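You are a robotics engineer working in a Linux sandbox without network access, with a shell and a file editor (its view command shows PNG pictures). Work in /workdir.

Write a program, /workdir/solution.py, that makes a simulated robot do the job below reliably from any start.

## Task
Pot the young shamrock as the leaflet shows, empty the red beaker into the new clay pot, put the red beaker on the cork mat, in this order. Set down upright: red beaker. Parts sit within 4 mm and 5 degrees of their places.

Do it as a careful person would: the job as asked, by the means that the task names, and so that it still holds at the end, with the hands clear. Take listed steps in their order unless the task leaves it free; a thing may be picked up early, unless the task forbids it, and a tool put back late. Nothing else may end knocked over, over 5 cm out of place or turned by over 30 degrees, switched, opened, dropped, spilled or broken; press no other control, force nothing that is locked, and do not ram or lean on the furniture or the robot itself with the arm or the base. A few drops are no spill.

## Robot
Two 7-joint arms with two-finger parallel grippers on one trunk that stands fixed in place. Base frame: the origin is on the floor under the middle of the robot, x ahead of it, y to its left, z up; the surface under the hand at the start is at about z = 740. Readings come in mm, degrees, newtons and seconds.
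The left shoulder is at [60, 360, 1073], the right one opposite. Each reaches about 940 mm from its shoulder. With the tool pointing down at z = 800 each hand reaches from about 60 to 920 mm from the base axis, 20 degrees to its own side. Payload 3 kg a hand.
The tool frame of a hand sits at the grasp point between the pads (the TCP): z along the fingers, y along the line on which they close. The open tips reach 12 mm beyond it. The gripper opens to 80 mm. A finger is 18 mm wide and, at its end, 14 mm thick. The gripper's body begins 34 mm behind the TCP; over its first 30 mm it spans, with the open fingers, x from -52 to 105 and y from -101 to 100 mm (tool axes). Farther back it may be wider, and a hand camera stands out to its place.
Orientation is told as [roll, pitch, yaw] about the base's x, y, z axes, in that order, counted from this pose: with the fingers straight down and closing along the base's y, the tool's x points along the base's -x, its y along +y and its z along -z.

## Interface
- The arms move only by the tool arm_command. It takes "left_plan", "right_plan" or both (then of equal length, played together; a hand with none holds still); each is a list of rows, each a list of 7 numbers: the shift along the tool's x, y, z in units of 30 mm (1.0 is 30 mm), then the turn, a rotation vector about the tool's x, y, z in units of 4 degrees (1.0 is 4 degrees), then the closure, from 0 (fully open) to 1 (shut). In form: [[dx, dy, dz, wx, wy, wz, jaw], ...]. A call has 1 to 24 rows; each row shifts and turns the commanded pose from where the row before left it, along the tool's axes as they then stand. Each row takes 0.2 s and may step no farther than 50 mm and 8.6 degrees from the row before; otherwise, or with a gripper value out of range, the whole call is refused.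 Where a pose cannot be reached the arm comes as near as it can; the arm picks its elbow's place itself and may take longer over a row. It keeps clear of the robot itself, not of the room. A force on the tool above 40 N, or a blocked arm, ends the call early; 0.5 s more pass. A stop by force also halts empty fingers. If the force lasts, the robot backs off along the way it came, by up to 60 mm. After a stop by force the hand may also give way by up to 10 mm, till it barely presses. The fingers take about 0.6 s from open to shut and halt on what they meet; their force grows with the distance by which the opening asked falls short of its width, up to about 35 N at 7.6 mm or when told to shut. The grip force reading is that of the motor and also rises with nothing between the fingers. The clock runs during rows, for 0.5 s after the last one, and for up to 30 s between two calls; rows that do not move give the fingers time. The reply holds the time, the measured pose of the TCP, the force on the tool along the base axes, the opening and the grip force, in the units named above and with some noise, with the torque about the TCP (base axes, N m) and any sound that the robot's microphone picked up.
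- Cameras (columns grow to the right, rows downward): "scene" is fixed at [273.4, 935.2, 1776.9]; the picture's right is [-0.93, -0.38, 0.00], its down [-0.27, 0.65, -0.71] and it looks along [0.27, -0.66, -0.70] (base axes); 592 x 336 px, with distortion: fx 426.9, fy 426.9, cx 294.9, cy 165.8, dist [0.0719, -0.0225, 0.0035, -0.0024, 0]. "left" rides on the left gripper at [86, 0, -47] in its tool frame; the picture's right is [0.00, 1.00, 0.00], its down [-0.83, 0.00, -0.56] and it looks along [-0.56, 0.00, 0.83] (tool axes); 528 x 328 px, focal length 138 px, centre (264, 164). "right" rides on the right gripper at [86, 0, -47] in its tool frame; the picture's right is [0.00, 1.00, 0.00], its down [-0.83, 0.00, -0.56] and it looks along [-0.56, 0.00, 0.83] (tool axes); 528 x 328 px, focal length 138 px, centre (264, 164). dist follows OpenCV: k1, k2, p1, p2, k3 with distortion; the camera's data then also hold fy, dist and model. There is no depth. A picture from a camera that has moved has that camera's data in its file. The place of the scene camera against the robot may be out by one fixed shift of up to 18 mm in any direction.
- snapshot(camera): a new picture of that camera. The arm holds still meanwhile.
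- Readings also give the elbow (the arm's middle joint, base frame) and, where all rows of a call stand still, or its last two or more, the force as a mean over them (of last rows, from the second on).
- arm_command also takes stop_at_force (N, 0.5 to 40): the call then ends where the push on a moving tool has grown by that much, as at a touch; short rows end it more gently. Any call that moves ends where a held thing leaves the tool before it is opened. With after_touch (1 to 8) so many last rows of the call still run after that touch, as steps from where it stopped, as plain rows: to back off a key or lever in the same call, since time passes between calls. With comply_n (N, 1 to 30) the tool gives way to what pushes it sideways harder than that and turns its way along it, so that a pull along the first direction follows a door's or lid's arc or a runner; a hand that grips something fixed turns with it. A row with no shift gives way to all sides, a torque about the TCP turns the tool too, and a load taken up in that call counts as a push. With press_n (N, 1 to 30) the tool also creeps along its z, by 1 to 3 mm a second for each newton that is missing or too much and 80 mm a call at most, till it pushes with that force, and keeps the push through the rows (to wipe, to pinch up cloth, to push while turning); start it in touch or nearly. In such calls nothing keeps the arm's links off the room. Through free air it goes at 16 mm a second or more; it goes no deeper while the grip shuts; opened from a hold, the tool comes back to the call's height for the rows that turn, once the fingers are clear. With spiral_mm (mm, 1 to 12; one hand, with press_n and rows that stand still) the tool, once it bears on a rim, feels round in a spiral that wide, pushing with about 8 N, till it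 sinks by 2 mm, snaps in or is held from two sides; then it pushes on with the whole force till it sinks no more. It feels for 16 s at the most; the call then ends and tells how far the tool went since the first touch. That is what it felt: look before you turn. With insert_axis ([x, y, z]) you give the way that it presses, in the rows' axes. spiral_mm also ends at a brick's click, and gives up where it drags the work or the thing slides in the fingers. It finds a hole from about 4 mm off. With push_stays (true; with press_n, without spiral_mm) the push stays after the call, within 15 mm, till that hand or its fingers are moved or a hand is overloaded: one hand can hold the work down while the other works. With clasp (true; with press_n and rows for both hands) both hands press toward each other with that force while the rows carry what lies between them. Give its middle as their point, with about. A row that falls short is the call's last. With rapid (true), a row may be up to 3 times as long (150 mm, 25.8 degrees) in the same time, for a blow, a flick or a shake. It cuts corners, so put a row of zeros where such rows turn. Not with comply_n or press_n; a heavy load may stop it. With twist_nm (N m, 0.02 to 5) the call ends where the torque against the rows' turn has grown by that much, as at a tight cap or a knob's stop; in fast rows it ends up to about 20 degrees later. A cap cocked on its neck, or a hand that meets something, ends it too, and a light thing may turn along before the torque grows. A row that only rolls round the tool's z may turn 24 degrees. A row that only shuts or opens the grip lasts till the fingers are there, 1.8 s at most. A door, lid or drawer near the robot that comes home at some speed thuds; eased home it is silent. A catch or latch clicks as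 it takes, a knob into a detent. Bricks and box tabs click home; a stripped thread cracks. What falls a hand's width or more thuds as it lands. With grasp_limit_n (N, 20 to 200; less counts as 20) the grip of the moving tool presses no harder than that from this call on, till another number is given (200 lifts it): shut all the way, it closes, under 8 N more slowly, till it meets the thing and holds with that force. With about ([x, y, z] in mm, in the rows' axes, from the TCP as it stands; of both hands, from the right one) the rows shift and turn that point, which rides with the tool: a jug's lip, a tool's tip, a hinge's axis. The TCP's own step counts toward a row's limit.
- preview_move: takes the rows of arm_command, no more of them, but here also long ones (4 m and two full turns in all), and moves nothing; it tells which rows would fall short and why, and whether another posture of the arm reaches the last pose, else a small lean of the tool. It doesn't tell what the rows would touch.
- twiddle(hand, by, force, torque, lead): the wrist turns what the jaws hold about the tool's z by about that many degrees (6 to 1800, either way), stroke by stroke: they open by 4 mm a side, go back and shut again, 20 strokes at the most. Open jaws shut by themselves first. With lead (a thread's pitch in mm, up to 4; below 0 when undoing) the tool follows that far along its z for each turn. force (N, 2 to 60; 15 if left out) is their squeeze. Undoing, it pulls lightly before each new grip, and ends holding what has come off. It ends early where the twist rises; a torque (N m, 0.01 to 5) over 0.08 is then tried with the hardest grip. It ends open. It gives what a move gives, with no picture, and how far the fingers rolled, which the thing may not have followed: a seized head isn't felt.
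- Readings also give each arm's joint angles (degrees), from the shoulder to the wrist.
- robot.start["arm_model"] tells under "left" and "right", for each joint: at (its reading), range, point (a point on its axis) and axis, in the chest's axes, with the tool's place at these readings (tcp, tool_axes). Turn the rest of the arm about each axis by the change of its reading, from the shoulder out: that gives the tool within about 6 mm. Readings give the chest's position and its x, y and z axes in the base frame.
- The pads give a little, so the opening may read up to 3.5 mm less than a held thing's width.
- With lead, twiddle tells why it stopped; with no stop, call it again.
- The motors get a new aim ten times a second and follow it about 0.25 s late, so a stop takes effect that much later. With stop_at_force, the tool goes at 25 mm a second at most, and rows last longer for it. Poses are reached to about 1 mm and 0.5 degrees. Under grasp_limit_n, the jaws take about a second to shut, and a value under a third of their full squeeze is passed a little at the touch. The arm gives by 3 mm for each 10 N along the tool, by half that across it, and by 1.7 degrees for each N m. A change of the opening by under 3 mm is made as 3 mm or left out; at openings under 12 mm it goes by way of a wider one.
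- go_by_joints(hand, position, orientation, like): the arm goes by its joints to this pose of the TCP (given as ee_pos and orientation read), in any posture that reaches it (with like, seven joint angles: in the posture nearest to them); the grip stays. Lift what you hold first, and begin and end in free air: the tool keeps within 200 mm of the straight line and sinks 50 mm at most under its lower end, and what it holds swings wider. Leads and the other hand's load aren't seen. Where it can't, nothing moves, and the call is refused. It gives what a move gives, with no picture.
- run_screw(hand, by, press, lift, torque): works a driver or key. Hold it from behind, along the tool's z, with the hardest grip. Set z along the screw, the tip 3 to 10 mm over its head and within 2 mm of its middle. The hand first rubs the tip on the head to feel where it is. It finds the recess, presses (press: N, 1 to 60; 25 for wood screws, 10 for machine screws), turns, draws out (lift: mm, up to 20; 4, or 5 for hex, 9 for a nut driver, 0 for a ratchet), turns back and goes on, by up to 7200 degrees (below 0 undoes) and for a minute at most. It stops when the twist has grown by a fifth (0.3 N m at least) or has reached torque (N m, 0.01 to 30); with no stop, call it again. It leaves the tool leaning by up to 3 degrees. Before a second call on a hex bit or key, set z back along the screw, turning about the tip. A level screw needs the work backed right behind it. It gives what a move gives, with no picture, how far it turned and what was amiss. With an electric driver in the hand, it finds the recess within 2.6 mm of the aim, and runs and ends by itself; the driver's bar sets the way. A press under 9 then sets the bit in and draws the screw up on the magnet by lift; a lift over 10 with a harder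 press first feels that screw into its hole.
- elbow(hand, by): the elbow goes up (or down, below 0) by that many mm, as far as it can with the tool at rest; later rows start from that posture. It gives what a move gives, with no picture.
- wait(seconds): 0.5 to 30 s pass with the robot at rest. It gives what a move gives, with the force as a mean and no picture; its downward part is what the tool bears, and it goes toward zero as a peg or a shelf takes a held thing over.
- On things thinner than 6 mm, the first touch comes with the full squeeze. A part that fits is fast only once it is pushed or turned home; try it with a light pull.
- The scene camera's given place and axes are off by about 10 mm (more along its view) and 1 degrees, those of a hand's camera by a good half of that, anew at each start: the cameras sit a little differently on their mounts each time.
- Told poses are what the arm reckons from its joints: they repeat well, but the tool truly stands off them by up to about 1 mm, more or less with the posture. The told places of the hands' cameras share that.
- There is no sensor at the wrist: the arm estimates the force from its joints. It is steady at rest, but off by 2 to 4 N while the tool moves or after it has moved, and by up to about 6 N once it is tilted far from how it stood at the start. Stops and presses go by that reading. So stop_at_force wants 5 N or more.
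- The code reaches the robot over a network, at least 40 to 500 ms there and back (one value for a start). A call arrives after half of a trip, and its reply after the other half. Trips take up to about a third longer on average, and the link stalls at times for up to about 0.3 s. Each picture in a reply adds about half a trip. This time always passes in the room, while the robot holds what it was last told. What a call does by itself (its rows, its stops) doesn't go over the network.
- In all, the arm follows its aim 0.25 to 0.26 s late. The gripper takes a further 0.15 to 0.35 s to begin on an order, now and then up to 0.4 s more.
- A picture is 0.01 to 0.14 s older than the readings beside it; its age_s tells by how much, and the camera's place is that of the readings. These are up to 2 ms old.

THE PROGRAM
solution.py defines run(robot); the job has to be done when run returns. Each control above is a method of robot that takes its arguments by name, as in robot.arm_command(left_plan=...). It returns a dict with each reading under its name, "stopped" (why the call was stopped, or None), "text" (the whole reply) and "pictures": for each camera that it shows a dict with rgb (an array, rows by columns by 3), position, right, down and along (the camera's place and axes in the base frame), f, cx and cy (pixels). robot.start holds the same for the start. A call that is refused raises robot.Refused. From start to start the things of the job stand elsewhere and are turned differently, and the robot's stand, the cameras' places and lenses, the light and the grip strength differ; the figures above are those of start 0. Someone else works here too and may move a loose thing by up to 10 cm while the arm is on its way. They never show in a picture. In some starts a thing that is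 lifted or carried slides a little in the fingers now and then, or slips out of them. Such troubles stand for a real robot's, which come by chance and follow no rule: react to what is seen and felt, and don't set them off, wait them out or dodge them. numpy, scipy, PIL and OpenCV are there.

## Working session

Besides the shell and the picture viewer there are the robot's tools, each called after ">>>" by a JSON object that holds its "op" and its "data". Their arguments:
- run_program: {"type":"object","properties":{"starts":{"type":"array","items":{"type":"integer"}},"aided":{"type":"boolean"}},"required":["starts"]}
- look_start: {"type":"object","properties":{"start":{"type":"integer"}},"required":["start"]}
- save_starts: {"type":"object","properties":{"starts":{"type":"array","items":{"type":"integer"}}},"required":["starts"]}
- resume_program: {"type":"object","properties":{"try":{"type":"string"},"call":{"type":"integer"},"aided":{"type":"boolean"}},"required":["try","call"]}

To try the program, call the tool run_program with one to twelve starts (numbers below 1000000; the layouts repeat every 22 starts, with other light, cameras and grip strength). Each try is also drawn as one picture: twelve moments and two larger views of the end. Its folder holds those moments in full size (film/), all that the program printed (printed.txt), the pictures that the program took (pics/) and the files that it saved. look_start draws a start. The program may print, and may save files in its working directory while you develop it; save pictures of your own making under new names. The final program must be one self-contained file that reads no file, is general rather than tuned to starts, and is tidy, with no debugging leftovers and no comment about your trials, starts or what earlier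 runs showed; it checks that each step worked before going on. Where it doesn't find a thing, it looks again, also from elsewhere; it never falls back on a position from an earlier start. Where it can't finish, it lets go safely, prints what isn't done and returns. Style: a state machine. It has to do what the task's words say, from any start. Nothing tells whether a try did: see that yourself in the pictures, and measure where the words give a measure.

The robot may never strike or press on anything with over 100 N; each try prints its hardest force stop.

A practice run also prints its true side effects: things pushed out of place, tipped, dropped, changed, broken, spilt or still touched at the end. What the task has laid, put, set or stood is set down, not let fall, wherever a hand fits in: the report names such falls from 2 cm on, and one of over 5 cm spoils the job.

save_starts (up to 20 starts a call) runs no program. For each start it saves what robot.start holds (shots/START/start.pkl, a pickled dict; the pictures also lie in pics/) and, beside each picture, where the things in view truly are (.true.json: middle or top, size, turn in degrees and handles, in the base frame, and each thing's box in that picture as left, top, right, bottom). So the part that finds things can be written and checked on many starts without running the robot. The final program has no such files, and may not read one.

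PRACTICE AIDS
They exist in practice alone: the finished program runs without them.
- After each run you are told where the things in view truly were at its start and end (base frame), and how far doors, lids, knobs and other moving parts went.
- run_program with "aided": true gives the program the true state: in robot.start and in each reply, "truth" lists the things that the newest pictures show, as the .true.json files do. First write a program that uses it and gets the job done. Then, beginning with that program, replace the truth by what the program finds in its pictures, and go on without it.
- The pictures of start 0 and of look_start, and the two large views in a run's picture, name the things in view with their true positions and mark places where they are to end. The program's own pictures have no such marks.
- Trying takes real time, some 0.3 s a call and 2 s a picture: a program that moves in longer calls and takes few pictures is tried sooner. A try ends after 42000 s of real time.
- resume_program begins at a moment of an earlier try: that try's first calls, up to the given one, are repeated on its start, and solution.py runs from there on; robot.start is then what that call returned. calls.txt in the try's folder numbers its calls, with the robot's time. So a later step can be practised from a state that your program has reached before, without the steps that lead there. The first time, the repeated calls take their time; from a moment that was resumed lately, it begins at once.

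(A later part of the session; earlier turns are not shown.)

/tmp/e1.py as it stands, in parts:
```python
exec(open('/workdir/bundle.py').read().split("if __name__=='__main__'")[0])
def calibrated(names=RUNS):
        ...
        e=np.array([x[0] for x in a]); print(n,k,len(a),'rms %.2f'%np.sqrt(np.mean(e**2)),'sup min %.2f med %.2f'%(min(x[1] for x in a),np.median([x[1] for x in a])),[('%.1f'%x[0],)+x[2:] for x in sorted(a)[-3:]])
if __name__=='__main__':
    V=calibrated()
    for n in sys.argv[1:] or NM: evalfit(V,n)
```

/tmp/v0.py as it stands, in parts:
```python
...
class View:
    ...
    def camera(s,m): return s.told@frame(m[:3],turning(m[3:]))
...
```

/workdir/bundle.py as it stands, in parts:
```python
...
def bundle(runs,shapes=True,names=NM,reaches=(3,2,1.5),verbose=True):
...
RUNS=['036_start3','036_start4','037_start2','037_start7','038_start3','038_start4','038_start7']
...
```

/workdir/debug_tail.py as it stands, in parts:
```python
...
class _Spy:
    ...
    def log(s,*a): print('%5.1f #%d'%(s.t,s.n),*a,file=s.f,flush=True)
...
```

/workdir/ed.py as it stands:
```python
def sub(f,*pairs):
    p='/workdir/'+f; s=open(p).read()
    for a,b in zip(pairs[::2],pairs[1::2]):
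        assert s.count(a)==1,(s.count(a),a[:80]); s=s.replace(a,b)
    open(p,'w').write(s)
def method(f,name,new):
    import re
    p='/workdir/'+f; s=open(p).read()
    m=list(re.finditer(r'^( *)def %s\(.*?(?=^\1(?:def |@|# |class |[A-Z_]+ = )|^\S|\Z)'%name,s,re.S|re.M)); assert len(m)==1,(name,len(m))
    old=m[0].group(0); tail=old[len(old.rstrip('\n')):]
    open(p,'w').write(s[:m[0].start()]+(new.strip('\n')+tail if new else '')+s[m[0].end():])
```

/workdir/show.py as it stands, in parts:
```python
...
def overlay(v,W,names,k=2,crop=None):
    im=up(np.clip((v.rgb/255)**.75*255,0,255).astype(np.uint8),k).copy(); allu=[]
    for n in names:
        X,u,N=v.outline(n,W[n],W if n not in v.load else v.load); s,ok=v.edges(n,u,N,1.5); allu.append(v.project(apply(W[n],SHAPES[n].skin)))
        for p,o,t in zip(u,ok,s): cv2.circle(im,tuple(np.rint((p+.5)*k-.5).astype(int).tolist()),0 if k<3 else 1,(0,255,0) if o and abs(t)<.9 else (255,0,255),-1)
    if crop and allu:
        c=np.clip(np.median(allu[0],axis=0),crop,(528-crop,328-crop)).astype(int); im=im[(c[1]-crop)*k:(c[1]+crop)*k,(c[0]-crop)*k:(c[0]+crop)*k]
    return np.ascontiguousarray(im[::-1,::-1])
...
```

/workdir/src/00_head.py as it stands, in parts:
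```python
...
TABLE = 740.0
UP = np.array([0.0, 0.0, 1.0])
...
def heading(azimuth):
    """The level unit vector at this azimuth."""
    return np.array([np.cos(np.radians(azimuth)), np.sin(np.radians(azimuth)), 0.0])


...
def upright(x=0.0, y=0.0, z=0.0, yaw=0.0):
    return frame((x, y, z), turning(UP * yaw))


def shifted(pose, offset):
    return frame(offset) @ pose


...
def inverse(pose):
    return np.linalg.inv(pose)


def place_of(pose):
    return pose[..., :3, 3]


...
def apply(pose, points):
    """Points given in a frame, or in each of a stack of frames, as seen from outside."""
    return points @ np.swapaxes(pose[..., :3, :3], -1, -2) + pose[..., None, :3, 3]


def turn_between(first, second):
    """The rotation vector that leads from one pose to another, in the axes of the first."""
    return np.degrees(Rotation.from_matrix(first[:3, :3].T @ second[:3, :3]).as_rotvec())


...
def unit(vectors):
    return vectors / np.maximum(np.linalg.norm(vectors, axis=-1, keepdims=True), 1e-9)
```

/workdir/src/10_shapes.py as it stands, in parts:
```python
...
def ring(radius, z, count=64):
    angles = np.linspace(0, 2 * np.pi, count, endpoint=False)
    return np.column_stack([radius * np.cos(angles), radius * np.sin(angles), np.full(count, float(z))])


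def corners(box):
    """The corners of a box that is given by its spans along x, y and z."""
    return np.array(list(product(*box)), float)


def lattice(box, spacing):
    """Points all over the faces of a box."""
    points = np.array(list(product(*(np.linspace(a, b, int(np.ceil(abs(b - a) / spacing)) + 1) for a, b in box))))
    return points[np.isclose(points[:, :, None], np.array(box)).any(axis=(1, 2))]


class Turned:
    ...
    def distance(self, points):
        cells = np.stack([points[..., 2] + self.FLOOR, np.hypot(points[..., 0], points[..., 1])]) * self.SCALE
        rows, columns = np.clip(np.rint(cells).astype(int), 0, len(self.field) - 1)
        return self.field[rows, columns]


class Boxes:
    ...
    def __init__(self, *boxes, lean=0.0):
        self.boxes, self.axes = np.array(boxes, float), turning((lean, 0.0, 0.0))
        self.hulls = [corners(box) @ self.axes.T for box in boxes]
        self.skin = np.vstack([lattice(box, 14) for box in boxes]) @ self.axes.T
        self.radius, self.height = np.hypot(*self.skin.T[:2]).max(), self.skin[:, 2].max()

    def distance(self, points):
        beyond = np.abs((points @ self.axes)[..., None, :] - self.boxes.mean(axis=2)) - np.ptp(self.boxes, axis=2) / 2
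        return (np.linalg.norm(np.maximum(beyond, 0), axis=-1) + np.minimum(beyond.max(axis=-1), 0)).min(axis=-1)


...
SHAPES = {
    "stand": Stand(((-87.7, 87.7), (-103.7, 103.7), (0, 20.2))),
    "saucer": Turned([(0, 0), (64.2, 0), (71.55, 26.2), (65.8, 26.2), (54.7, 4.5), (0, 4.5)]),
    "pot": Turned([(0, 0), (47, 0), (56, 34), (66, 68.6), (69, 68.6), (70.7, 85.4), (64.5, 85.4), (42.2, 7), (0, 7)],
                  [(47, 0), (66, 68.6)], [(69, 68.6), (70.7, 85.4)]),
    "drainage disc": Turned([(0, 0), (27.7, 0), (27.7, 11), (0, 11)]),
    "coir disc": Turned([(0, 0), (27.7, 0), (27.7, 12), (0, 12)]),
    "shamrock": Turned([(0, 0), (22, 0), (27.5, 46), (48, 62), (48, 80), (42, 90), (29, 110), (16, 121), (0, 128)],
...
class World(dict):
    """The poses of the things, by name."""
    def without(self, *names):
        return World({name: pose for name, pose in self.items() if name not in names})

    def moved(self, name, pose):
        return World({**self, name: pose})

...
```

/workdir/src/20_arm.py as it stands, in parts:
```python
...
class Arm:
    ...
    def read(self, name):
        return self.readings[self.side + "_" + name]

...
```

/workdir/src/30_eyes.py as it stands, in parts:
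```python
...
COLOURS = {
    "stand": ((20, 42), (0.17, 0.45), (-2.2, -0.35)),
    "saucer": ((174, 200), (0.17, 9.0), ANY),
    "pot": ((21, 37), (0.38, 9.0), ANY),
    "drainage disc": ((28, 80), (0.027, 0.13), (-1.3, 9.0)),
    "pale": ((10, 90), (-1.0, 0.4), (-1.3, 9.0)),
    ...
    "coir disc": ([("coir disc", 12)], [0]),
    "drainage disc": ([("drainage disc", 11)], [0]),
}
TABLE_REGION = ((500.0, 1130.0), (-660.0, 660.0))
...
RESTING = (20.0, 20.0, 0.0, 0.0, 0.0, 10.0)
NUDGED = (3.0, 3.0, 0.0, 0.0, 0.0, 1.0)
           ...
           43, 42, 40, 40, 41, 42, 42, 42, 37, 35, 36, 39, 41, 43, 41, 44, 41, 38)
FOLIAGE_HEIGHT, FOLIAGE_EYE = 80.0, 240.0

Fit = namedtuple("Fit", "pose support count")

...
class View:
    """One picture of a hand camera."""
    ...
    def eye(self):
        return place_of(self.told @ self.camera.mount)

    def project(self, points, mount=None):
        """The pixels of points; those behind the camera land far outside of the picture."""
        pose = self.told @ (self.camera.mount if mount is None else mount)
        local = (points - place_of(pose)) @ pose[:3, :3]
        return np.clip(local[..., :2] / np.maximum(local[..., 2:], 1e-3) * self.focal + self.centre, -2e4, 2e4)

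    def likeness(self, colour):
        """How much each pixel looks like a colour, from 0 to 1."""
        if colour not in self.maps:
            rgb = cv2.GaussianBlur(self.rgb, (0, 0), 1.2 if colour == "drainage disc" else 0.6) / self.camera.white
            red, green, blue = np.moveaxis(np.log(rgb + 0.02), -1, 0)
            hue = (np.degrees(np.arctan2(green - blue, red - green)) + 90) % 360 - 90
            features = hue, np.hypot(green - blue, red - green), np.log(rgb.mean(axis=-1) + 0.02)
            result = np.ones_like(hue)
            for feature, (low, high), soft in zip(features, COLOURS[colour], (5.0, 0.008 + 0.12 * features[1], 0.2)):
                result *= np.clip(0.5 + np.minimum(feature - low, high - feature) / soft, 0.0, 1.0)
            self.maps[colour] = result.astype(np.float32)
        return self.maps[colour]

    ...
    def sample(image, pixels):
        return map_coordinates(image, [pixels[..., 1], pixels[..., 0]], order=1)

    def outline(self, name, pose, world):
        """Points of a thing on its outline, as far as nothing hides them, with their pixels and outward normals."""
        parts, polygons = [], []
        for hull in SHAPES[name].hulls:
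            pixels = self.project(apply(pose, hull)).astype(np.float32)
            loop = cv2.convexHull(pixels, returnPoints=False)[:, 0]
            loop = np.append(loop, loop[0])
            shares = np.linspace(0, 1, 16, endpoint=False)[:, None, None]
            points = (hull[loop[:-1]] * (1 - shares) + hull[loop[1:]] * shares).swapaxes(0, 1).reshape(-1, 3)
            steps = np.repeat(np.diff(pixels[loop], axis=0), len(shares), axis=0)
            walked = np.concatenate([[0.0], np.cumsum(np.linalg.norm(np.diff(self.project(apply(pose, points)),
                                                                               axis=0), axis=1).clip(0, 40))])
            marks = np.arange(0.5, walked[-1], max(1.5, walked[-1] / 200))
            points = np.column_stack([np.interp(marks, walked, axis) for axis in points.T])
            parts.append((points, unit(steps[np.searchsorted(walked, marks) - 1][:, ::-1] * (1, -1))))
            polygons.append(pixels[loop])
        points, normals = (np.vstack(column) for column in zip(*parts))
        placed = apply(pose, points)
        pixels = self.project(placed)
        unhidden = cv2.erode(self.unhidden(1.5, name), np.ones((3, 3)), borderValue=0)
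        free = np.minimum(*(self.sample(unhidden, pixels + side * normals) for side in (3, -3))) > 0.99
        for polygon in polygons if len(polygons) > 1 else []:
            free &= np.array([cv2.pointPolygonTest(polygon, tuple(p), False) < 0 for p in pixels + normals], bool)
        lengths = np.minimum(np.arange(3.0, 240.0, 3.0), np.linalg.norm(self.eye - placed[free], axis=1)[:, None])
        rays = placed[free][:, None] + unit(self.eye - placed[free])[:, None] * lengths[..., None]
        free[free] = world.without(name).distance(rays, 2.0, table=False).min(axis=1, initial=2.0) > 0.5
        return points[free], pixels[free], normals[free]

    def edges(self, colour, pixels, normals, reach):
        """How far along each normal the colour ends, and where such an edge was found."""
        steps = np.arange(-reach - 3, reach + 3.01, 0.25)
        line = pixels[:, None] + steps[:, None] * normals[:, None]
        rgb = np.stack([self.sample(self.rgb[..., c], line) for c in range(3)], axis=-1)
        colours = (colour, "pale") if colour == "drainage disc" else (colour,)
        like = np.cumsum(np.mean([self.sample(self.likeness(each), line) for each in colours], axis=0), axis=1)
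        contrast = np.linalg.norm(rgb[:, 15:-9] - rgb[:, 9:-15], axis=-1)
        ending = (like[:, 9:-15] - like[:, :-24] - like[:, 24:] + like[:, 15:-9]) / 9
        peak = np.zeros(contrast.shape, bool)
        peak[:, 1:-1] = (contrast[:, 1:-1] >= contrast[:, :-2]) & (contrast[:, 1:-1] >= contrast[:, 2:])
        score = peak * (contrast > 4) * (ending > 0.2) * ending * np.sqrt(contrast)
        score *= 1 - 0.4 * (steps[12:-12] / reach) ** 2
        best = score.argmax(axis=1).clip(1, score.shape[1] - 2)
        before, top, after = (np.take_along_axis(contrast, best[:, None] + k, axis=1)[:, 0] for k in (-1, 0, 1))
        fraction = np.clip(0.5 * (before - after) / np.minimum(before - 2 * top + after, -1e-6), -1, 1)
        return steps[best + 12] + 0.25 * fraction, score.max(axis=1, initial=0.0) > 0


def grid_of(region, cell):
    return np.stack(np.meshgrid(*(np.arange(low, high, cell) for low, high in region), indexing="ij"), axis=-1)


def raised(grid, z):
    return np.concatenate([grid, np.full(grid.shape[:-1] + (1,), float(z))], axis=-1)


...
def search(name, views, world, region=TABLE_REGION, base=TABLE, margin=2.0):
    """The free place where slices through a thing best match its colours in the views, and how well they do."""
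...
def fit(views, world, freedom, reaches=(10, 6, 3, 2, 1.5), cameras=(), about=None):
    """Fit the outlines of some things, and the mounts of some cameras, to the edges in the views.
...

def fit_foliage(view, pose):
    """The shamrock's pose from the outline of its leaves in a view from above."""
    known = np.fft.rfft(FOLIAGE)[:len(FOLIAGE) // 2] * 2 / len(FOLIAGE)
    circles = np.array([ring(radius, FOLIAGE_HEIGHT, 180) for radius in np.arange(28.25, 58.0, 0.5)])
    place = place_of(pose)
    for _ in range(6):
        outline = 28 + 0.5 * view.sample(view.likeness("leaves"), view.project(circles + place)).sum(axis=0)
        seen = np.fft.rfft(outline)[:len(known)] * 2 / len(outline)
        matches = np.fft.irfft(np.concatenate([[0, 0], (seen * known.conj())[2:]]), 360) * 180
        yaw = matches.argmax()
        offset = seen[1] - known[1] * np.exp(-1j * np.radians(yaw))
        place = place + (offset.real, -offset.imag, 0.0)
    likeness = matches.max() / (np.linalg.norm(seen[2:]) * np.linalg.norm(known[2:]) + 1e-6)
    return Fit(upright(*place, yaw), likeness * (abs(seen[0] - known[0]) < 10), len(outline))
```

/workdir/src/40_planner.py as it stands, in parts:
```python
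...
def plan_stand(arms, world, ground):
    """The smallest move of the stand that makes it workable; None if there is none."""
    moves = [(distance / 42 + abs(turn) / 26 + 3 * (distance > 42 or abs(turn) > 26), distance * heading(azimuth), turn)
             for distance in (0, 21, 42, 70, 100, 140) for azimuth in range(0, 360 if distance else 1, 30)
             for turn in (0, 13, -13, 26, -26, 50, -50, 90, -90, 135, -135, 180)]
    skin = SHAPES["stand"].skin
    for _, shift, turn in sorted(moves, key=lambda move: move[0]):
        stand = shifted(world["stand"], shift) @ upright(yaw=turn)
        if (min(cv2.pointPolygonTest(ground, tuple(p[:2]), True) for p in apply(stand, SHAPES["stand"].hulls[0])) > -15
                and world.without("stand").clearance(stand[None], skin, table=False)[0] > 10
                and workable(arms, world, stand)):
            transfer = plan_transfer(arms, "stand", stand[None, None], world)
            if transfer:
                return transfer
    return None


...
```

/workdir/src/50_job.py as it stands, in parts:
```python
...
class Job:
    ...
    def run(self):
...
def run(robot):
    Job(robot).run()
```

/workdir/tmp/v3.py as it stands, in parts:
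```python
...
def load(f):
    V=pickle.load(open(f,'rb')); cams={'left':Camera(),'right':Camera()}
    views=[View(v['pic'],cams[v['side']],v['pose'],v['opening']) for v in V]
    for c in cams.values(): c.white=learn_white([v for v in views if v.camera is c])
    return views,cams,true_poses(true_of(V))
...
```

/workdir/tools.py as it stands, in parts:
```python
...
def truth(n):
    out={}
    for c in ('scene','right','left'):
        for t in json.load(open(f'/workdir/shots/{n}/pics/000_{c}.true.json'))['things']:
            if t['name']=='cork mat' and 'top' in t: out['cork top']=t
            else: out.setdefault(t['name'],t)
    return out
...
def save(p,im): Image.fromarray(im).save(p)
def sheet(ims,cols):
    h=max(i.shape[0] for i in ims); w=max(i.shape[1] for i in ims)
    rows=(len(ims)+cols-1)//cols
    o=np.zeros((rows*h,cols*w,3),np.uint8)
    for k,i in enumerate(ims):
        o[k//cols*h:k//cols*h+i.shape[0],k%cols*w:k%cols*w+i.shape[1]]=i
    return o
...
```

View /workdir/tmp/a.png

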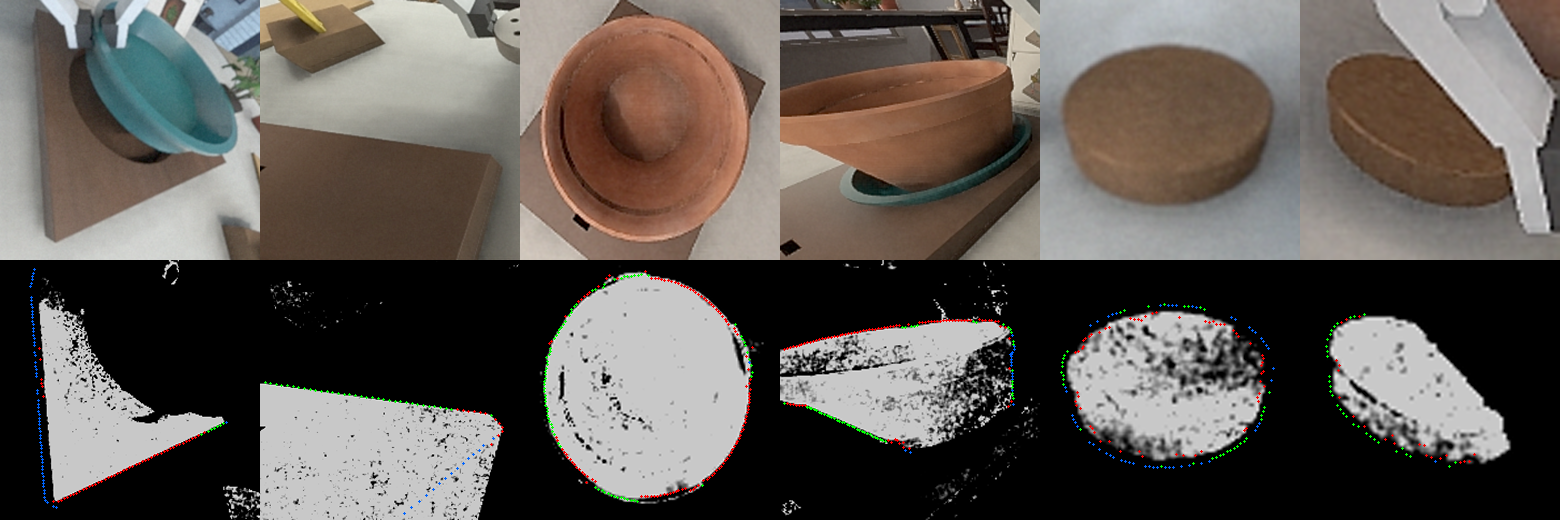

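```bash
cd /workdir && grep -E "v1[4-8] " runs/037_start2/log.txt | cut -c1-120; python3 - <<'E'
from ed import *
method('src/30_eyes.py','outline','''
    def outline(self, name, pose, world):
        """Points of a thing on its outline, as far as nothing hides them, with their pixels and outward normals."""
        unhidden = cv2.erode(self.unhidden(1.5, name), np.ones((3, 3)), borderValue=0)
        parts, polygons = [(np.zeros((0, 3)), np.zeros((0, 2)))], []
        for hull in SHAPES[name].hulls:
            hull = hull[apply(inverse(self.told) @ pose, hull)[:, 2] > 12]
            if len(hull) < 4:
                continue
            pixels = self.project(apply(pose, hull)).astype(np.float32)
            loop = cv2.convexHull(pixels, returnPoints=False)[:, 0]
            loop = np.append(loop, loop[0])
            shares = np.linspace(0, 1, 32, endpoint=False)[:, None, None]
            points = (hull[loop[:-1]] * (1 - shares) + hull[loop[1:]] * shares).swapaxes(0, 1).reshape(-1, 3)
            steps = np.repeat(np.diff(pixels[loop], axis=0), len(shares), axis=0)
            track = self.project(apply(pose, points)).clip(0, unhidden.shape[::-1])
            walked = np.concatenate([[0.0], np.cumsum(np.linalg.norm(np.diff(track, axis=0), axis=1) + 1e-6)])
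            marks = np.arange(0.5, walked[-1], max(1.5, walked[-1] / 250))
            points = np.column_stack([np.interp(marks, walked, axis) for axis in points.T])
            parts.append((points, unit(steps[np.searchsorted(walked, marks) - 1][:, ::-1] * (1, -1))))
            polygons.append(pixels[loop])
        points, normals = (np.vstack(column) for column in zip(*parts))
        placed = apply(pose, points)
        pixels = self.project(placed)
        free = np.minimum(*(self.sample(unhidden, pixels + side * normals) for side in (3, -3))) > 0.99
        for polygon in polygons if len(polygons) > 1 else []:
            free &= np.array([cv2.pointPolygonTest(polygon, tuple(p), False) < 0 for p in pixels + normals], bool)
        lengths = np.minimum(np.arange(3.0, 240.0, 3.0), np.linalg.norm(self.eye - placed[free], axis=1)[:, None])
        rays = placed[free][:, None] + unit(self.eye - placed[free])[:, None] * lengths[..., None]
        free[free] = world.without(name).distance(rays, 2.0, table=False).min(axis=1, initial=2.0) > 0.5
        return points[free], pixels[free], normals[free]
''')
sub('src/10_shapes.py','self.hulls = [corners(box) @ self.axes.T for box in boxes]\n        self.skin = np.vstack([lattice(box, 14) for box in boxes]) @ self.axes.T','self.hulls = [lattice(box, 14) @ self.axes.T for box in boxes]\n        self.skin = np.vstack(self.hulls)')
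sub('src/40_planner.py','''for p in apply(stand, SHAPES["stand"].hulls[0]))''','''for p in apply(stand, skin[::7]))''')
E
cat > /tmp/e2.py <<'E'
exec(open('/tmp/e1.py').read().split("if __name__=='__main__':\n    V=")[0])
def cases(V,maxd=260):
    rng=np.random.default_rng(0); C=[]
    for v in V:
      for n in ['stand','saucer','pot','drainage disc','coir disc','label','beaker']:
        if n not in v.W or n in v.load or v.truth[n]['tilt']>1 or v.i<=10: continue
        P=v.W[n]; d=v.eye-place_of(P)-UP*SHAPES[n].height
        if np.linalg.norm(d)>maxd or len(v.outline(n,P,v.W)[0])<50: continue
        k=(n[:4],'S' if P[2,3]>744 else 'T','top' if np.linalg.norm(d[:2])<25 else 'load' if v.load else 'near' if np.linalg.norm(d)<140 else 'far')
        if k in [('stan','T','load'),('stan','T','top'),('sauc','S','load'),('sauc','T','near'),('pot','S','load'),('pot','S','top'),('pot','T','near'),('drai','T','near'),('drai','S','top'),('coir','T','near'),('coir','S','top'),('labe','S','near'),('beak','T','near')]:
            C.append((k,v,n,P,v.W.moved(n,shifted(P,rng.normal(0,1.5,3)*(1,1,0)))))
    return C
def score(C,tag,worst=False):
    G={}
    for k,v,n,P,W in C:
        r=fit([v],W,{n:NUDGED},(6,4,2,1.5))[n]; v.maps={}
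        G.setdefault(k,[]).append((np.linalg.norm(place_of(r.pose-P)),r.support,v.run[2:3]+v.run[9:],v.i))
    print(tag,' '.join('%s %.2f/%.1f/%.2f'%(k[0]+k[2][0],np.sqrt(np.mean([x[0]**2 for x in a])),max(a)[0],min(x[1] for x in a)) for k,a in sorted(G.items())),flush=True)
    if worst: print({k[0]+k[2][0]:max(a)[2:] for k,a in G.items() if max(a)[0]>1.3})
def feats(self):
    if 'F' not in self.maps:
        rgb=cv2.GaussianBlur(self.rgb,(0,0),.6)/self.camera.white; red,green,blue=np.moveaxis(np.log(rgb+.02),-1,0)
        self.maps['F']=((np.degrees(np.arctan2(green-blue,red-green))+90)%360-90,np.hypot(green-blue,red-green),np.log(rgb.mean(axis=-1)+.02))
    return self.maps['F']
def soft(self,colour,k):
    F=feats(self); r=1
    for f,(lo,hi),s in zip(F,COLOURS[colour],(5.,.008+.12*F[1],.2)): r=r*np.clip(.5+np.minimum(f-lo,hi-f)/(s*k),0,1)
    return r
def mk(k,cw,thr=.2,pw=.5):
    def edges(self,colour,pixels,normals,reach):
        steps=np.arange(-reach-3,reach+3.01,.25); line=pixels[:,None]+steps[:,None]*normals[:,None]
        rgb=np.stack([self.sample(self.rgb[...,c],line) for c in range(3)],axis=-1)
        if colour not in self.maps: self.maps[colour]=np.mean([soft(self,c,k) for c in ((colour,'pale') if colour=='drainage disc' else (colour,))],axis=0)
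        like=np.cumsum(self.sample(self.maps[colour],line),axis=1)
        g=rgb/self.camera.white; rgb=rgb+cw*(g-g.mean(-1,keepdims=True))*self.camera.white
        contrast=np.linalg.norm(rgb[:,15:-9]-rgb[:,9:-15],axis=-1)
        ending=(like[:,9:-15]-like[:,:-24]-like[:,24:]+like[:,15:-9])/9
        peak=np.zeros(contrast.shape,bool); peak[:,1:-1]=(contrast[:,1:-1]>=contrast[:,:-2])&(contrast[:,1:-1]>=contrast[:,2:])
        sc=peak*(contrast>4)*(ending>thr)*ending*contrast**pw; sc*=1-.4*(steps[12:-12]/reach)**2
        best=sc.argmax(axis=1).clip(1,sc.shape[1]-2)
        b,t,a=(np.take_along_axis(contrast,best[:,None]+j,axis=1)[:,0] for j in (-1,0,1))
        return steps[best+12]+.25*np.clip(.5*(b-a)/np.minimum(b-2*t+a,-1e-6),-1,1),sc.max(axis=1,initial=0.)>0
    return edges
if __name__=='__main__':
    C=cases(calibrated()); print(len(C))
    for a in [(1,0),(3,0,.1),(6,0,.1),(3,2,.1),(6,2,.05),(6,2,.05,1),(6,5,.05,1)]:
        View.edges=mk(*a); score(C,a,True)
E
time python3 /tmp/e2.py
```

```text
 64.2 #34 confirm v14 saucer True s0.73/128 e(-1.9,-0.2,0.2) 
 68.8 #38 weigh_up v15 True o6.5 priore(-1.8,0.3,3.1 t0/3) s0.89/135 e(-1.0,1.8,0.5 t4/3) 
 73.0 #40 weigh_up v16 True o6.5 priore(-1.0,1.2,0.9) s0.89/136 e(-1.1,0.8,0.8) 
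 73.0 #40 confirm v16 stand True s0.88/107 e(0.4,-5.2,0.5 y-0) 
 74.5 #42 weigh_up v17 True o6.5 priore(-1.7,1.0,1.6) s0.86/131 e(-1.3,1.0,1.0) 
 74.5 #42 confirm v17 stand True s0.90/114 e(0.2,-3.6,0.5 y-0) 
 85.1 #48 confirm v18 stand True s0.89/178 e(-0.2,-0.4,0.5 y-0) 
 85.1 #48 examine v18 saucer True s0.81/162 e(-0.7,-0.6,0.2) 
329
(1, 0) beakn 0.93/3.6/0.37 coirt 0.59/0.9/0.91 coirn 1.48/4.2/0.25 drait 0.42/0.5/1.00 drain 1.46/7.3/0.16 laben 0.46/0.8/0.69 potl 1.63/6.9/0.55 pott 0.78/2.4/0.56 potn 0.44/1.1/0.38 saucl 0.53/2.0/0.26 saucn 0.66/0.9/0.67 stanl 1.17/5.2/0.27 stant 0.43/0.8/0.67
{'stanl': ('72', 16), 'coirn': ('72', 69), 'saucl': ('87', 44), 'pott': ('84', 24), 'drain': ('72', 52), 'potl': ('64', 55), 'beakn': ('64', 59)}
(3, 0, 0.1) beakn 1.02/4.4/0.50 coirt 0.59/0.9/0.91 coirn 0.30/0.7/0.43 drait 0.42/0.5/1.00 drain 0.92/4.0/0.19 laben 0.47/0.9/0.70 potl 1.55/7.0/0.56 pott 0.78/2.4/0.59 potn 0.72/2.4/0.42 saucl 0.47/1.5/0.35 saucn 0.66/0.9/0.69 stanl 1.16/5.2/0.57 stant 0.43/0.8/0.74
{'stanl': ('72', 16), 'potn': ('72', 31), 'saucl': ('87', 44), 'pott': ('84', 24), 'drain': ('72', 52), 'potl': ('64', 55), 'beakn': ('64', 59)}
(6, 0, 0.1) beakn 1.06/4.7/0.54 coirt 0.59/0.9/0.86 coirn 0.28/0.5/0.66 drait 0.42/0.5/1.00 drain 0.46/1.3/0.19 laben 0.46/0.8/0.69 potl 1.44/7.3/0.52 pott 0.44/0.8/0.59 potn 0.48/1.7/0.46 saucl 0.47/1.5/0.43 saucn 0.66/0.9/0.70 stanl 1.15/5.2/0.62 stant 0.43/0.8/0.73
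{'stanl': ('72', 16), 'potn': ('72', 21), 'saucl': ('87', 44), 'potl': ('84', 48), 'beakn': ('64', 59)}
(3, 2, 0.1) beakn 0.75/1.4/0.53 coirt 0.56/0.7/0.91 coirn 0.28/0.5/0.50 drait 0.42/0.5/1.00 drain 1.45/7.4/0.23 laben 0.50/0.8/0.82 potl 1.56/7.1/0.34 pott 0.42/0.9/0.66 potn 0.27/0.5/0.50 saucl 0.46/1.5/0.35 saucn 0.68/0.9/0.70 stanl 1.17/5.4/0.53 stant 0.43/0.8/0.72
{'stanl': ('72', 16), 'saucl': ('87', 44), 'drain': ('72', 52), 'potl': ('64', 55), 'beakn': ('64', 38)}
(6, 2, 0.05) beakn 1.19/4.7/0.51 coirt 0.56/0.7/0.89 coirn 0.28/0.6/0.95 drait 0.42/0.5/1.00 drain 0.56/1.9/0.23 laben 0.50/0.8/0.82 potl 1.59/8.0/0.34 pott 0.44/1.0/0.75 potn 0.28/0.5/0.61 saucl 0.46/1.5/0.52 saucn 0.66/0.9/0.73 stanl 1.17/5.4/0.67 stant 0.43/0.9/0.93
{'stanl': ('72', 16), 'saucl': ('87', 44), 'drain': ('72', 42), 'potl': ('84', 48), 'beakn': ('64', 59)}
(6, 2, 0.05, 1) beakn 1.08/4.7/0.51 coirt 0.56/0.7/0.92 coirn 0.28/0.6/0.97 drait 0.42/0.5/1.00 drain 0.39/1.1/0.23 laben 0.50/0.8/0.82 potl 1.63/8.0/0.32 pott 0.44/1.0/0.75 potn 0.28/0.5/0.61 saucl 0.46/1.5/0.52 saucn 0.66/0.9/0.73 stanl 1.14/5.4/0.67 stant 0.43/0.9/0.93
{'stanl': ('72', 16), 'saucl': ('87', 44), 'potl': ('84', 48), 'beakn': ('64', 59)}
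(6, 5, 0.05, 1) beakn 1.05/4.6/0.46 coirt 0.53/0.7/0.94 coirn 0.34/0.7/0.95 drait 0.42/0.5/1.00 drain 0.51/2.1/0.28 laben 0.52/0.8/0.98 potl 1.58/7.7/0.09 pott 0.49/0.9/0.84 potn 0.28/0.5/0.59 saucl 0.46/1.4/0.50 saucn 0.66/0.9/0.70 stanl 1.16/5.4/0.67 stant 0.42/0.9/0.95
{'stanl': ('72', 16), 'saucl': ('87', 44), 'drain': ('72', 42), 'potl': ('84', 48), 'beakn': ('64', 59)}
real	1m13.145s
user	1m12.493s
sys	0m0.251s
```

```bash
cd /workdir && cat > /tmp/z3.py <<'E'
exec(open('/tmp/e2.py').read().split("if __name__=='__main__':\n    C=")[0])
View.edges=mk(6,2,.05,1)
V=calibrated(['037_start2']); ims=[]
for i in (16,17):
    v=V[i-1]; ims.append(overlay(v,v.W,['stand','saucer'],2)[40:620,250:900]); print(v.truth['stand']['centre'],v.truth['stand']['yaw'],v.eye.round())
print(V[17].truth['stand'])
save('/workdir/tmp/a.png',np.hstack(ims))
E
python3 /tmp/z3.py
```

```text
[787.0, 32.0, 750.0] 7.0 [709. 152. 855.]
[787.0, 32.0, 750.0] 7.0 [708. 145. 856.]
{'name': 'wooden pot stand', 'centre': [787.0, 31.0, 750.0], 'size': [176.0, 208.0, 21.0], 'yaw': 7.0, 'tilt': 0, 'foot_top_z': [740.0, 761.0]}
```

View /workdir/tmp/a.png

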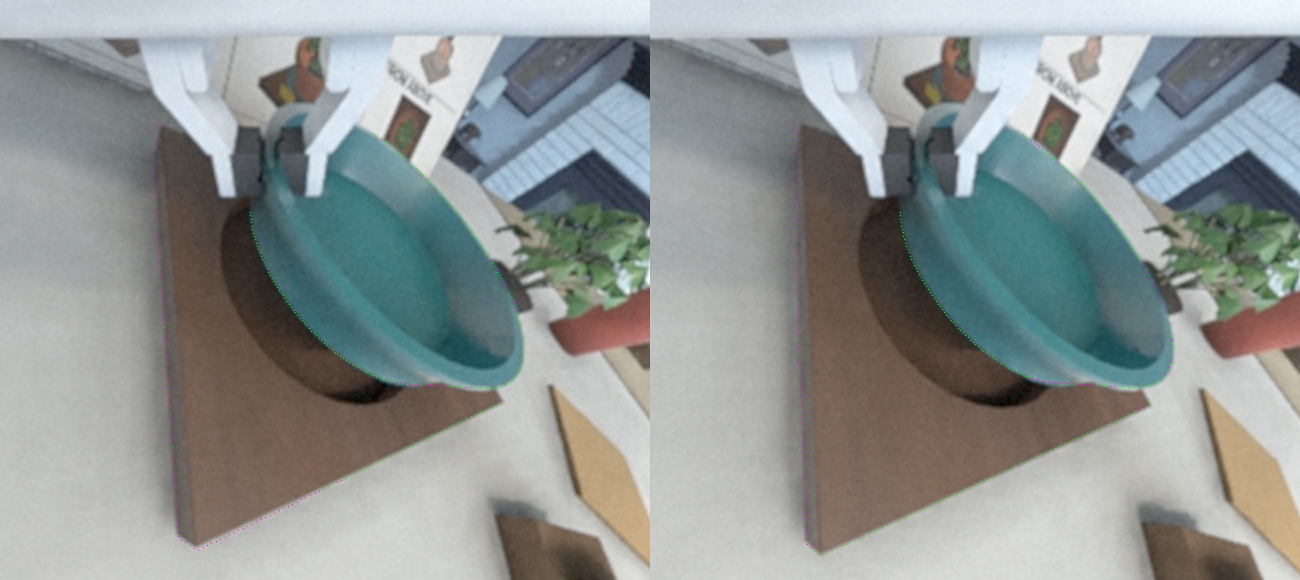

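```bash
cd /workdir && cat > /tmp/e3.py <<'E'
src=open('/tmp/e2.py').read().split("if __name__=='__main__':\n    C=")[0]
src=src.replace("np.mean([soft(self,c,k) for c in ((colour,'pale') if colour=='drainage disc' else (colour,))],axis=0)","soft(self,colour,k)+(PW*soft(self,'pale',k) if colour=='drainage disc' else -TW*soft(self,'leaflet',k))")
exec(src)
C=cases(calibrated())
C=[c for c in C if not(c[0][:3]==('pot','S','load') and ('label' in c[1].load or 'beaker' in c[1].load))]
for PW,TW,a in [(1,.5,(6,2,.05,1)),(1,1,(6,2,.05,1)),(1,1,(6,1,.05,1)),(1,1,(4,1.5,.05,1)),(1,1,(6,1.5,.1,.5)),(1,1,(9,1.5,.03,1))]:
    View.edges=mk(*a); score(C,(PW,TW,a),True)
E
time python3 /tmp/e3.py
```

```text
(1, 0.5, (6, 2, 0.05, 1)) beakn 0.89/3.1/0.60 coirt 0.56/0.7/0.92 coirn 0.27/0.5/0.99 drait 0.42/0.5/1.00 drain 0.35/0.6/0.30 laben 0.50/0.8/0.82 potl 0.44/1.2/0.75 pott 0.43/0.9/0.72 potn 0.28/0.5/0.69 saucl 0.46/1.5/0.56 saucn 0.64/0.8/0.80 stanl 0.70/4.2/0.80 stant 0.43/0.9/0.99
{'stanl': ('72', 17), 'saucl': ('87', 44), 'beakn': ('64', 59)}
(1, 1, (6, 2, 0.05, 1)) beakn 1.04/4.6/0.56 coirt 0.56/0.7/0.92 coirn 0.27/0.5/0.99 drait 0.42/0.5/1.00 drain 0.35/0.6/0.30 laben 0.50/0.8/0.82 potl 0.94/3.8/0.45 pott 0.42/0.9/0.64 potn 0.28/0.5/0.70 saucl 0.44/1.3/0.46 saucn 0.64/0.8/0.79 stanl 0.72/4.2/0.76 stant 0.43/0.9/0.99
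{'stanl': ('72', 17), 'potl': ('84', 30), 'beakn': ('64', 59)}
(1, 1, (6, 1, 0.05, 1)) beakn 1.04/4.5/0.60 coirt 0.56/0.8/0.91 coirn 0.26/0.5/0.95 drait 0.42/0.5/1.00 drain 0.35/0.7/0.31 laben 0.46/0.9/0.69 potl 0.94/3.8/0.48 pott 0.88/3.2/0.57 potn 0.28/0.5/0.71 saucl 0.45/1.4/0.48 saucn 0.64/0.9/0.80 stanl 0.71/4.2/0.77 stant 0.44/0.9/1.00
{'stanl': ('72', 17), 'saucl': ('87', 44), 'pott': ('64', 52), 'potl': ('84', 30), 'beakn': ('64', 59)}
(1, 1, (4, 1.5, 0.05, 1)) beakn 0.86/2.6/0.59 coirt 0.56/0.8/0.91 coirn 0.27/0.5/0.96 drait 0.42/0.5/1.00 drain 0.64/3.0/0.27 laben 0.46/0.8/0.76 potl 0.87/3.6/0.43 pott 0.63/2.5/0.65 potn 0.28/0.5/0.69 saucl 0.51/2.0/0.40 saucn 0.65/0.9/0.81 stanl 0.80/4.2/0.37 stant 0.43/0.9/1.00
{'stanl': ('72', 17), 'saucl': ('87', 44), 'pott': ('84', 24), 'drain': ('72', 52), 'potl': ('84', 30), 'beakn': ('64', 59)}
(1, 1, (6, 1.5, 0.1, 0.5)) beakn 0.90/3.2/0.58 coirt 0.58/0.8/0.86 coirn 0.27/0.5/0.97 drait 0.42/0.5/1.00 drain 0.52/1.7/0.25 laben 0.46/0.9/0.76 potl 1.09/4.1/0.56 pott 0.42/0.9/0.55 potn 0.28/0.5/0.68 saucl 0.45/1.4/0.41 saucn 0.63/0.8/0.78 stanl 0.70/4.2/0.80 stant 0.44/0.9/0.99
{'stanl': ('72', 17), 'saucl': ('87', 44), 'drain': ('72', 42), 'potl': ('72', 76), 'beakn': ('64', 59)}
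(1, 1, (9, 1.5, 0.03, 1)) beakn 1.05/4.6/0.59 coirt 0.56/0.7/0.89 coirn 0.26/0.5/0.97 drait 0.42/0.5/1.00 drain 0.37/0.7/0.33 laben 0.46/0.8/0.75 potl 0.95/3.8/0.49 pott 1.13/3.2/0.55 potn 0.28/0.5/0.71 saucl 0.56/2.4/0.45 saucn 0.64/0.8/0.80 stanl 0.73/4.2/0.74 stant 0.43/0.9/0.99
{'stanl': ('72', 17), 'saucl': ('87', 44), 'pott': ('64', 52), 'potl': ('84', 30), 'beakn': ('64', 59)}
real	0m58.011s
user	0m57.880s
sys	0m0.287s
```

```bash
cd /workdir && python3 - <<'E'
from ed import *
method('src/30_eyes.py','likeness','''
    def likeness(self, colour, softness=1.0):
        """How much each pixel looks like a colour, from 0 to 1."""
        if (colour, softness) not in self.maps:
            blur = 1.2 if (colour, softness) == ("drainage disc", 1.0) else 0.6
            rgb = cv2.GaussianBlur(self.rgb, (0, 0), blur) / self.camera.white
            red, green, blue = np.moveaxis(np.log(rgb + 0.02), -1, 0)
            hue = (np.degrees(np.arctan2(green - blue, red - green)) + 90) % 360 - 90
            features = hue, np.hypot(green - blue, red - green), np.log(rgb.mean(axis=-1) + 0.02)
            result = np.ones_like(hue)
            for feature, (low, high), soft in zip(features, COLOURS[colour], (5.0, 0.008 + 0.12 * features[1], 0.2)):
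                result *= np.clip(0.5 + np.minimum(feature - low, high - feature) / (soft * softness), 0.0, 1.0)
            self.maps[colour, softness] = result.astype(np.float32)
        return self.maps[colour, softness]
''')
sub('src/30_eyes.py','''        colours = (colour, "pale") if colour == "drainage disc" else (colour,)
        like = np.cumsum(np.mean([self.sample(self.likeness(each), line) for each in colours], axis=0), axis=1)
''','''        rgb = 3 * rgb - 2 * self.camera.white * np.mean(rgb / self.camera.white, axis=-1, keepdims=True)
        tone = self.likeness("pale", 6) if colour == "drainage disc" else -0.5 * self.likeness("leaflet", 6)
        like = np.cumsum(self.sample(self.likeness(colour, 6) + tone, line), axis=1)
''','(ending > 0.2) * ending * np.sqrt(contrast)','(ending > 0.05) * ending * contrast')
E
cat /tmp/v3.py; cat > /tmp/e4.py <<'E'
exec(open('/tmp/e2.py').read().split("if __name__=='__main__':\n    C=")[0])
C=cases(calibrated()); rng=np.random.default_rng(1); G={}
for k,v,n,P,W in C:
  for rep in range(3):
    d=rng.uniform(18,100); Q=shifted(P,d*heading(rng.uniform(0,360)))
    W=v.W.moved(n,Q)
    if len(v.outline(n,Q,W)[0])<40: continue
    r=fit([v],W,{n:NUDGED},(6,4,2,1.5))[n]
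    if np.linalg.norm(place_of(r.pose-P))>4: G.setdefault(k,[]).append(r.support)
  v.maps={}
for k,a in sorted(G.items()): print(k,len(a),np.round(np.percentile(a,[50,90,97,100]),2))
E
python3 /tmp/e4.py
```

```text
for m in ('00_head','10_shapes','30_eyes'): exec(open(f'/workdir/src/{m}.py').read())
import sys,time; sys.path.insert(0,'/workdir')
from tools import *
KEY={'drain':'drainage disc','coir':'coir disc','plant':'shamrock'}
def true_poses(T):
    W=World()
    for k,t in T.items():
        P=upright(t['centre'][0],t['centre'][1],t['foot_top_z'][0],t['yaw'])
        if k=='leaflet': P=P@frame((0,-96.5,0))
        W[KEY.get(k,k)]=P
    return W
def err(k,P,T):
    d=place_of(P)-place_of(T[k]); per={'stand':180,'mat':90,'label':360,'leaflet':360,'block':180}.get(k)
    return '%.1f,%.1f'%tuple(d[:2])+(',%.1f'%((yaw_of(P)-yaw_of(T[k])+per/2)%per-per/2) if per else '')
def load(f):
    V=pickle.load(open(f,'rb')); cams={'left':Camera(),'right':Camera()}
    views=[View(v['pic'],cams[v['side']],v['pose'],v['opening']) for v in V]
    for c in cams.values(): c.white=learn_white([v for v in views if v.camera is c])
    return views,cams,true_poses(true_of(V))
if __name__=='__main__':
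  for f in surveys():
    views,cams,T=load(f); W=World(); t0=time.time(); s=f[18:-11]+' '; big=['saucer','pot','beaker','stand','mat']; sc={}
    for k in big: W[k],sc[k]=search(k,views,W,margin=12)
    F=fit(views,W,{k:RESTING for k in big},(8,6,4,3,2,1.5),tuple(cams.values()))
    for k in big: W[k]=F[k].pose
    t1=time.time()
    for k in SEARCHES:
        if k in big: continue
        W[k],sc[k]=search(k,views,W)
        if k=='label': W[k]=shifted(W[k],UP*7)
        F.update(fit(views,W,{k:RESTING},(5,3,2,1.5))); W[k]=F[k].pose
    print(s,'%.0f+%.0fs'%(t1-t0,time.time()-t1),' | '.join('%s %.2f/%.2f %s'%(k[:4],sc[k],F[k].support,err(k,W[k],T)) for k in W),flush=True)
def overlay(v,W,names,k=2):
    im=up(np.clip((v.rgb/255)**.75*255,0,255).astype(np.uint8),k).copy()
    for n in names:
        X,u,N=v.outline(n,W[n],W); s,ok=v.edges(n,u,N,1.5)
        for p,o,t in zip(u,ok,s): cv2.circle(im,tuple(np.rint((p+.5)*k-.5).astype(int).tolist()),1 if k>2 else 0,(0,255,0) if o and abs(t)<.9 else (255,0,255),-1)
    return np.ascontiguousarray(im[::-1,::-1])
('beak', 'T', 'near') 114 [0.1  0.32 0.39 0.43]
('coir', 'S', 'top') 10 [0.24 0.27 0.32 0.34]
('coir', 'T', 'near') 86 [0.01 0.13 0.2  0.28]
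('drai', 'S', 'top') 4 [0.24 0.39 0.43 0.45]
('drai', 'T', 'near') 77 [0.17 0.32 0.38 0.42]
('labe', 'S', 'near') 33 [0.07 0.24 0.29 0.37]
('pot', 'S', 'load') 102 [0.12 0.23 0.35 0.48]
('pot', 'S', 'top') 78 [0.13 0.19 0.24 0.37]
('pot', 'T', 'near') 54 [0.1  0.19 0.24 0.25]
('sauc', 'S', 'load') 78 [0.06 0.18 0.23 0.28]
('sauc', 'T', 'near') 27 [0.09 0.21 0.33 0.33]
('stan', 'T', 'load') 178 [0.11 0.51 0.63 0.91]
('stan', 'T', 'top') 60 [0.09 0.46 0.54 0.61]
```

```bash
cd /workdir && cat > /tmp/h1.py <<'E'
exec(open('/tmp/e1.py').read().split("if __name__=='__main__':\n    V=")[0])
V=calibrated(); ims=[]; n='drainage disc'
for v in V:
    if n in v.W and (v.run,v.i) in [('038_start3',2),('038_start3',26),('037_start2',1),('037_start2',2),('037_start2',3),('037_start2',42),('037_start2',52),('037_start2',56),('038_start7',3),('038_start7',5),('038_start4',1),('038_start4',5)]:
        g=raised(grid_of([(-50,50)]*2,.5),11)+place_of(v.W[n]); px=v.project(g).astype(np.float32)
        im=cv2.remap(v.rgb,px,None,cv2.INTER_CUBIC); ims.append(np.clip((np.maximum(im,0)/255)**.75*255,0,255).astype(np.uint8)); print(v.run,v.i,np.linalg.norm(v.eye-place_of(v.W[n])).round(),end='; ')
save('/workdir/tmp/a.png',sheet(ims,6))
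E
python3 /tmp/h1.py
```

```text
037_start2 1 371.0; 037_start2 2 347.0; 037_start2 3 536.0; 037_start2 42 114.0; 037_start2 52 116.0; 037_start2 56 208.0; 038_start3 2 331.0; 038_start3 26 128.0; 038_start4 1 352.0; 038_start4 5 358.0; 038_start7 3 343.0; 038_start7 5 297.0; 
```

View /workdir/tmp/a.png

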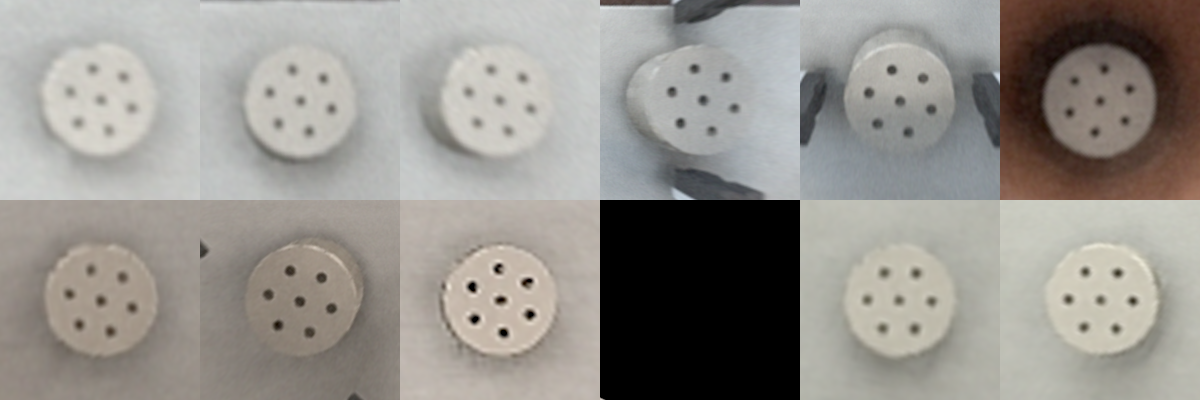

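```bash
cd /workdir && python3 - <<'E'
from ed import *
sub('src/30_eyes.py','''def fit_foliage(view, pose):''','''def fit_holes(views, region, base):
    """The drainage disc's pose from its seven holes: its colour is too like that of the table."""
    grid, patch = grid_of(region, 1.0), raised(grid_of([(-19, 20)] * 2, 1.0), 0)
    fits = []
    for view in views:
        pixels = view.project(raised(grid, base + SHAPES["drainage disc"].height)).astype(np.float32)
        plan = np.log(cv2.remap(view.rgb[..., 1], pixels, None, cv2.INTER_LINEAR) + 5)
        spread = np.sqrt(np.abs(cv2.blur(plan ** 2, (39, 39)) - cv2.blur(plan, (39, 39)) ** 2) + 1e-4)
        for yaw in range(0, 60, 6):
            holes = np.exp(-np.sum((patch[..., None, :] - apply(upright(yaw=yaw), HOLES)) ** 2, axis=-1) / 7).sum(-1)
            match = cv2.filter2D(plan, -1, (holes.mean() - holes) / (holes.std() * holes.size)) / spread
            peak = match >= 0.8 * match.max()
            place = np.average(grid[peak], axis=0, weights=match[peak] - 0.79 * match.max())
            fits.append(Fit(upright(*place, base), float(match.max()), len(HOLES)))
    return max(fits, key=lambda each: each.support)


def fit_foliage(view, pose):''','''FOLIAGE_HEIGHT, FOLIAGE_EYE = 80.0, 240.0
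''','''FOLIAGE_HEIGHT, FOLIAGE_EYE = 80.0, 240.0
HOLES = np.vstack([ring(0, 0, 1), ring(16, 0, 6)])
''','''    "drainage disc": ([("drainage disc", 11)], [0]),
''','','''            blur = 1.2 if (colour, softness) == ("drainage disc", 1.0) else 0.6
            rgb = cv2.GaussianBlur(self.rgb, (0, 0), blur)''','''            rgb = cv2.GaussianBlur(self.rgb, (0, 0), 0.6)''')
E
cat > /tmp/h2.py <<'E'
exec(open('/tmp/e1.py').read().split("if __name__=='__main__':\n    V=")[0])
V=calibrated(); n='drainage disc'; G={}; rng=np.random.default_rng(0)
for v in V:
    if n in v.W and v.truth[n]['tilt']<2 and v.i>10:
        P=v.W[n]; d=v.eye-place_of(P)
        if np.linalg.norm(d)>260 or len(v.outline(n,P,v.W if n not in v.load else World())[0])<40: continue
        r=fit_holes([v],[(c-40,c+40) for c in place_of(P)[:2]],P[2,3]); Q=place_of(P)+70*heading(rng.uniform(0,360))
        f=fit_holes([v],[(c-30,c+30) for c in Q[:2]],P[2,3])
        G.setdefault('held' if n in v.load else 'table' if P[2,3]<745 else 'top' if np.linalg.norm(d[:2])<25 else 'other',[]).append((np.linalg.norm(place_of(r.pose-P)),r.support,f.support))
for k,a in G.items(): a=np.array(a); print(k,len(a),'rms %.2f max %.1f'%(np.sqrt(np.mean(a[:,0]**2)),a[:,0].max()),np.round(np.percentile(a[:,1],[0,10,50]),2),'false %.2f'%a[:,2].max())
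M,val=pickle.load(open('/workdir/tmp/bundle.pkl','rb'))
for run in RUNS:
    S=[v for v in V if v.run==run and v.i<=10]; cams={v.side:v.camera for v in S}; T=S[0].W; W=World(); big=['saucer','pot','beaker','stand','mat']
    for c in cams.values(): c.mount=np.eye(4)
    for k in big: W[k]=search(k,S,W,margin=12)[0]
    F=fit(S,W,{k:RESTING for k in big},(8,6,4,3,2,1.5),tuple(cams.values())); t=time.time(); r=fit_holes(S,TABLE_REGION,TABLE)
    print(run,'%.1fs'%(time.time()-t),'holes %.2f'%r.support,np.round(place_of(r.pose-T[n])[:2],1),*[np.round(place_of(F[k].pose-T[k])[:2],1) for k in big],*[(s[0],np.round(place_of(inverse(M[run,s][0])@c.mount),1).tolist(),np.round(turn_between(M[run,s][0],c.mount),2).tolist()) for s,c in cams.items()])
    for v in S: v.maps={}
E
python3 /tmp/h2.py
```

```text
Traceback (most recent call last):
  File "/tmp/h2.py", line 8, in <module>
    f=fit_holes([v],[(c-30,c+30) for c in Q[:2]],P[2,3])
  File "<string>", line 284, in fit_holes
ZeroDivisionError: Weights sum to zero, can't be normalized
```

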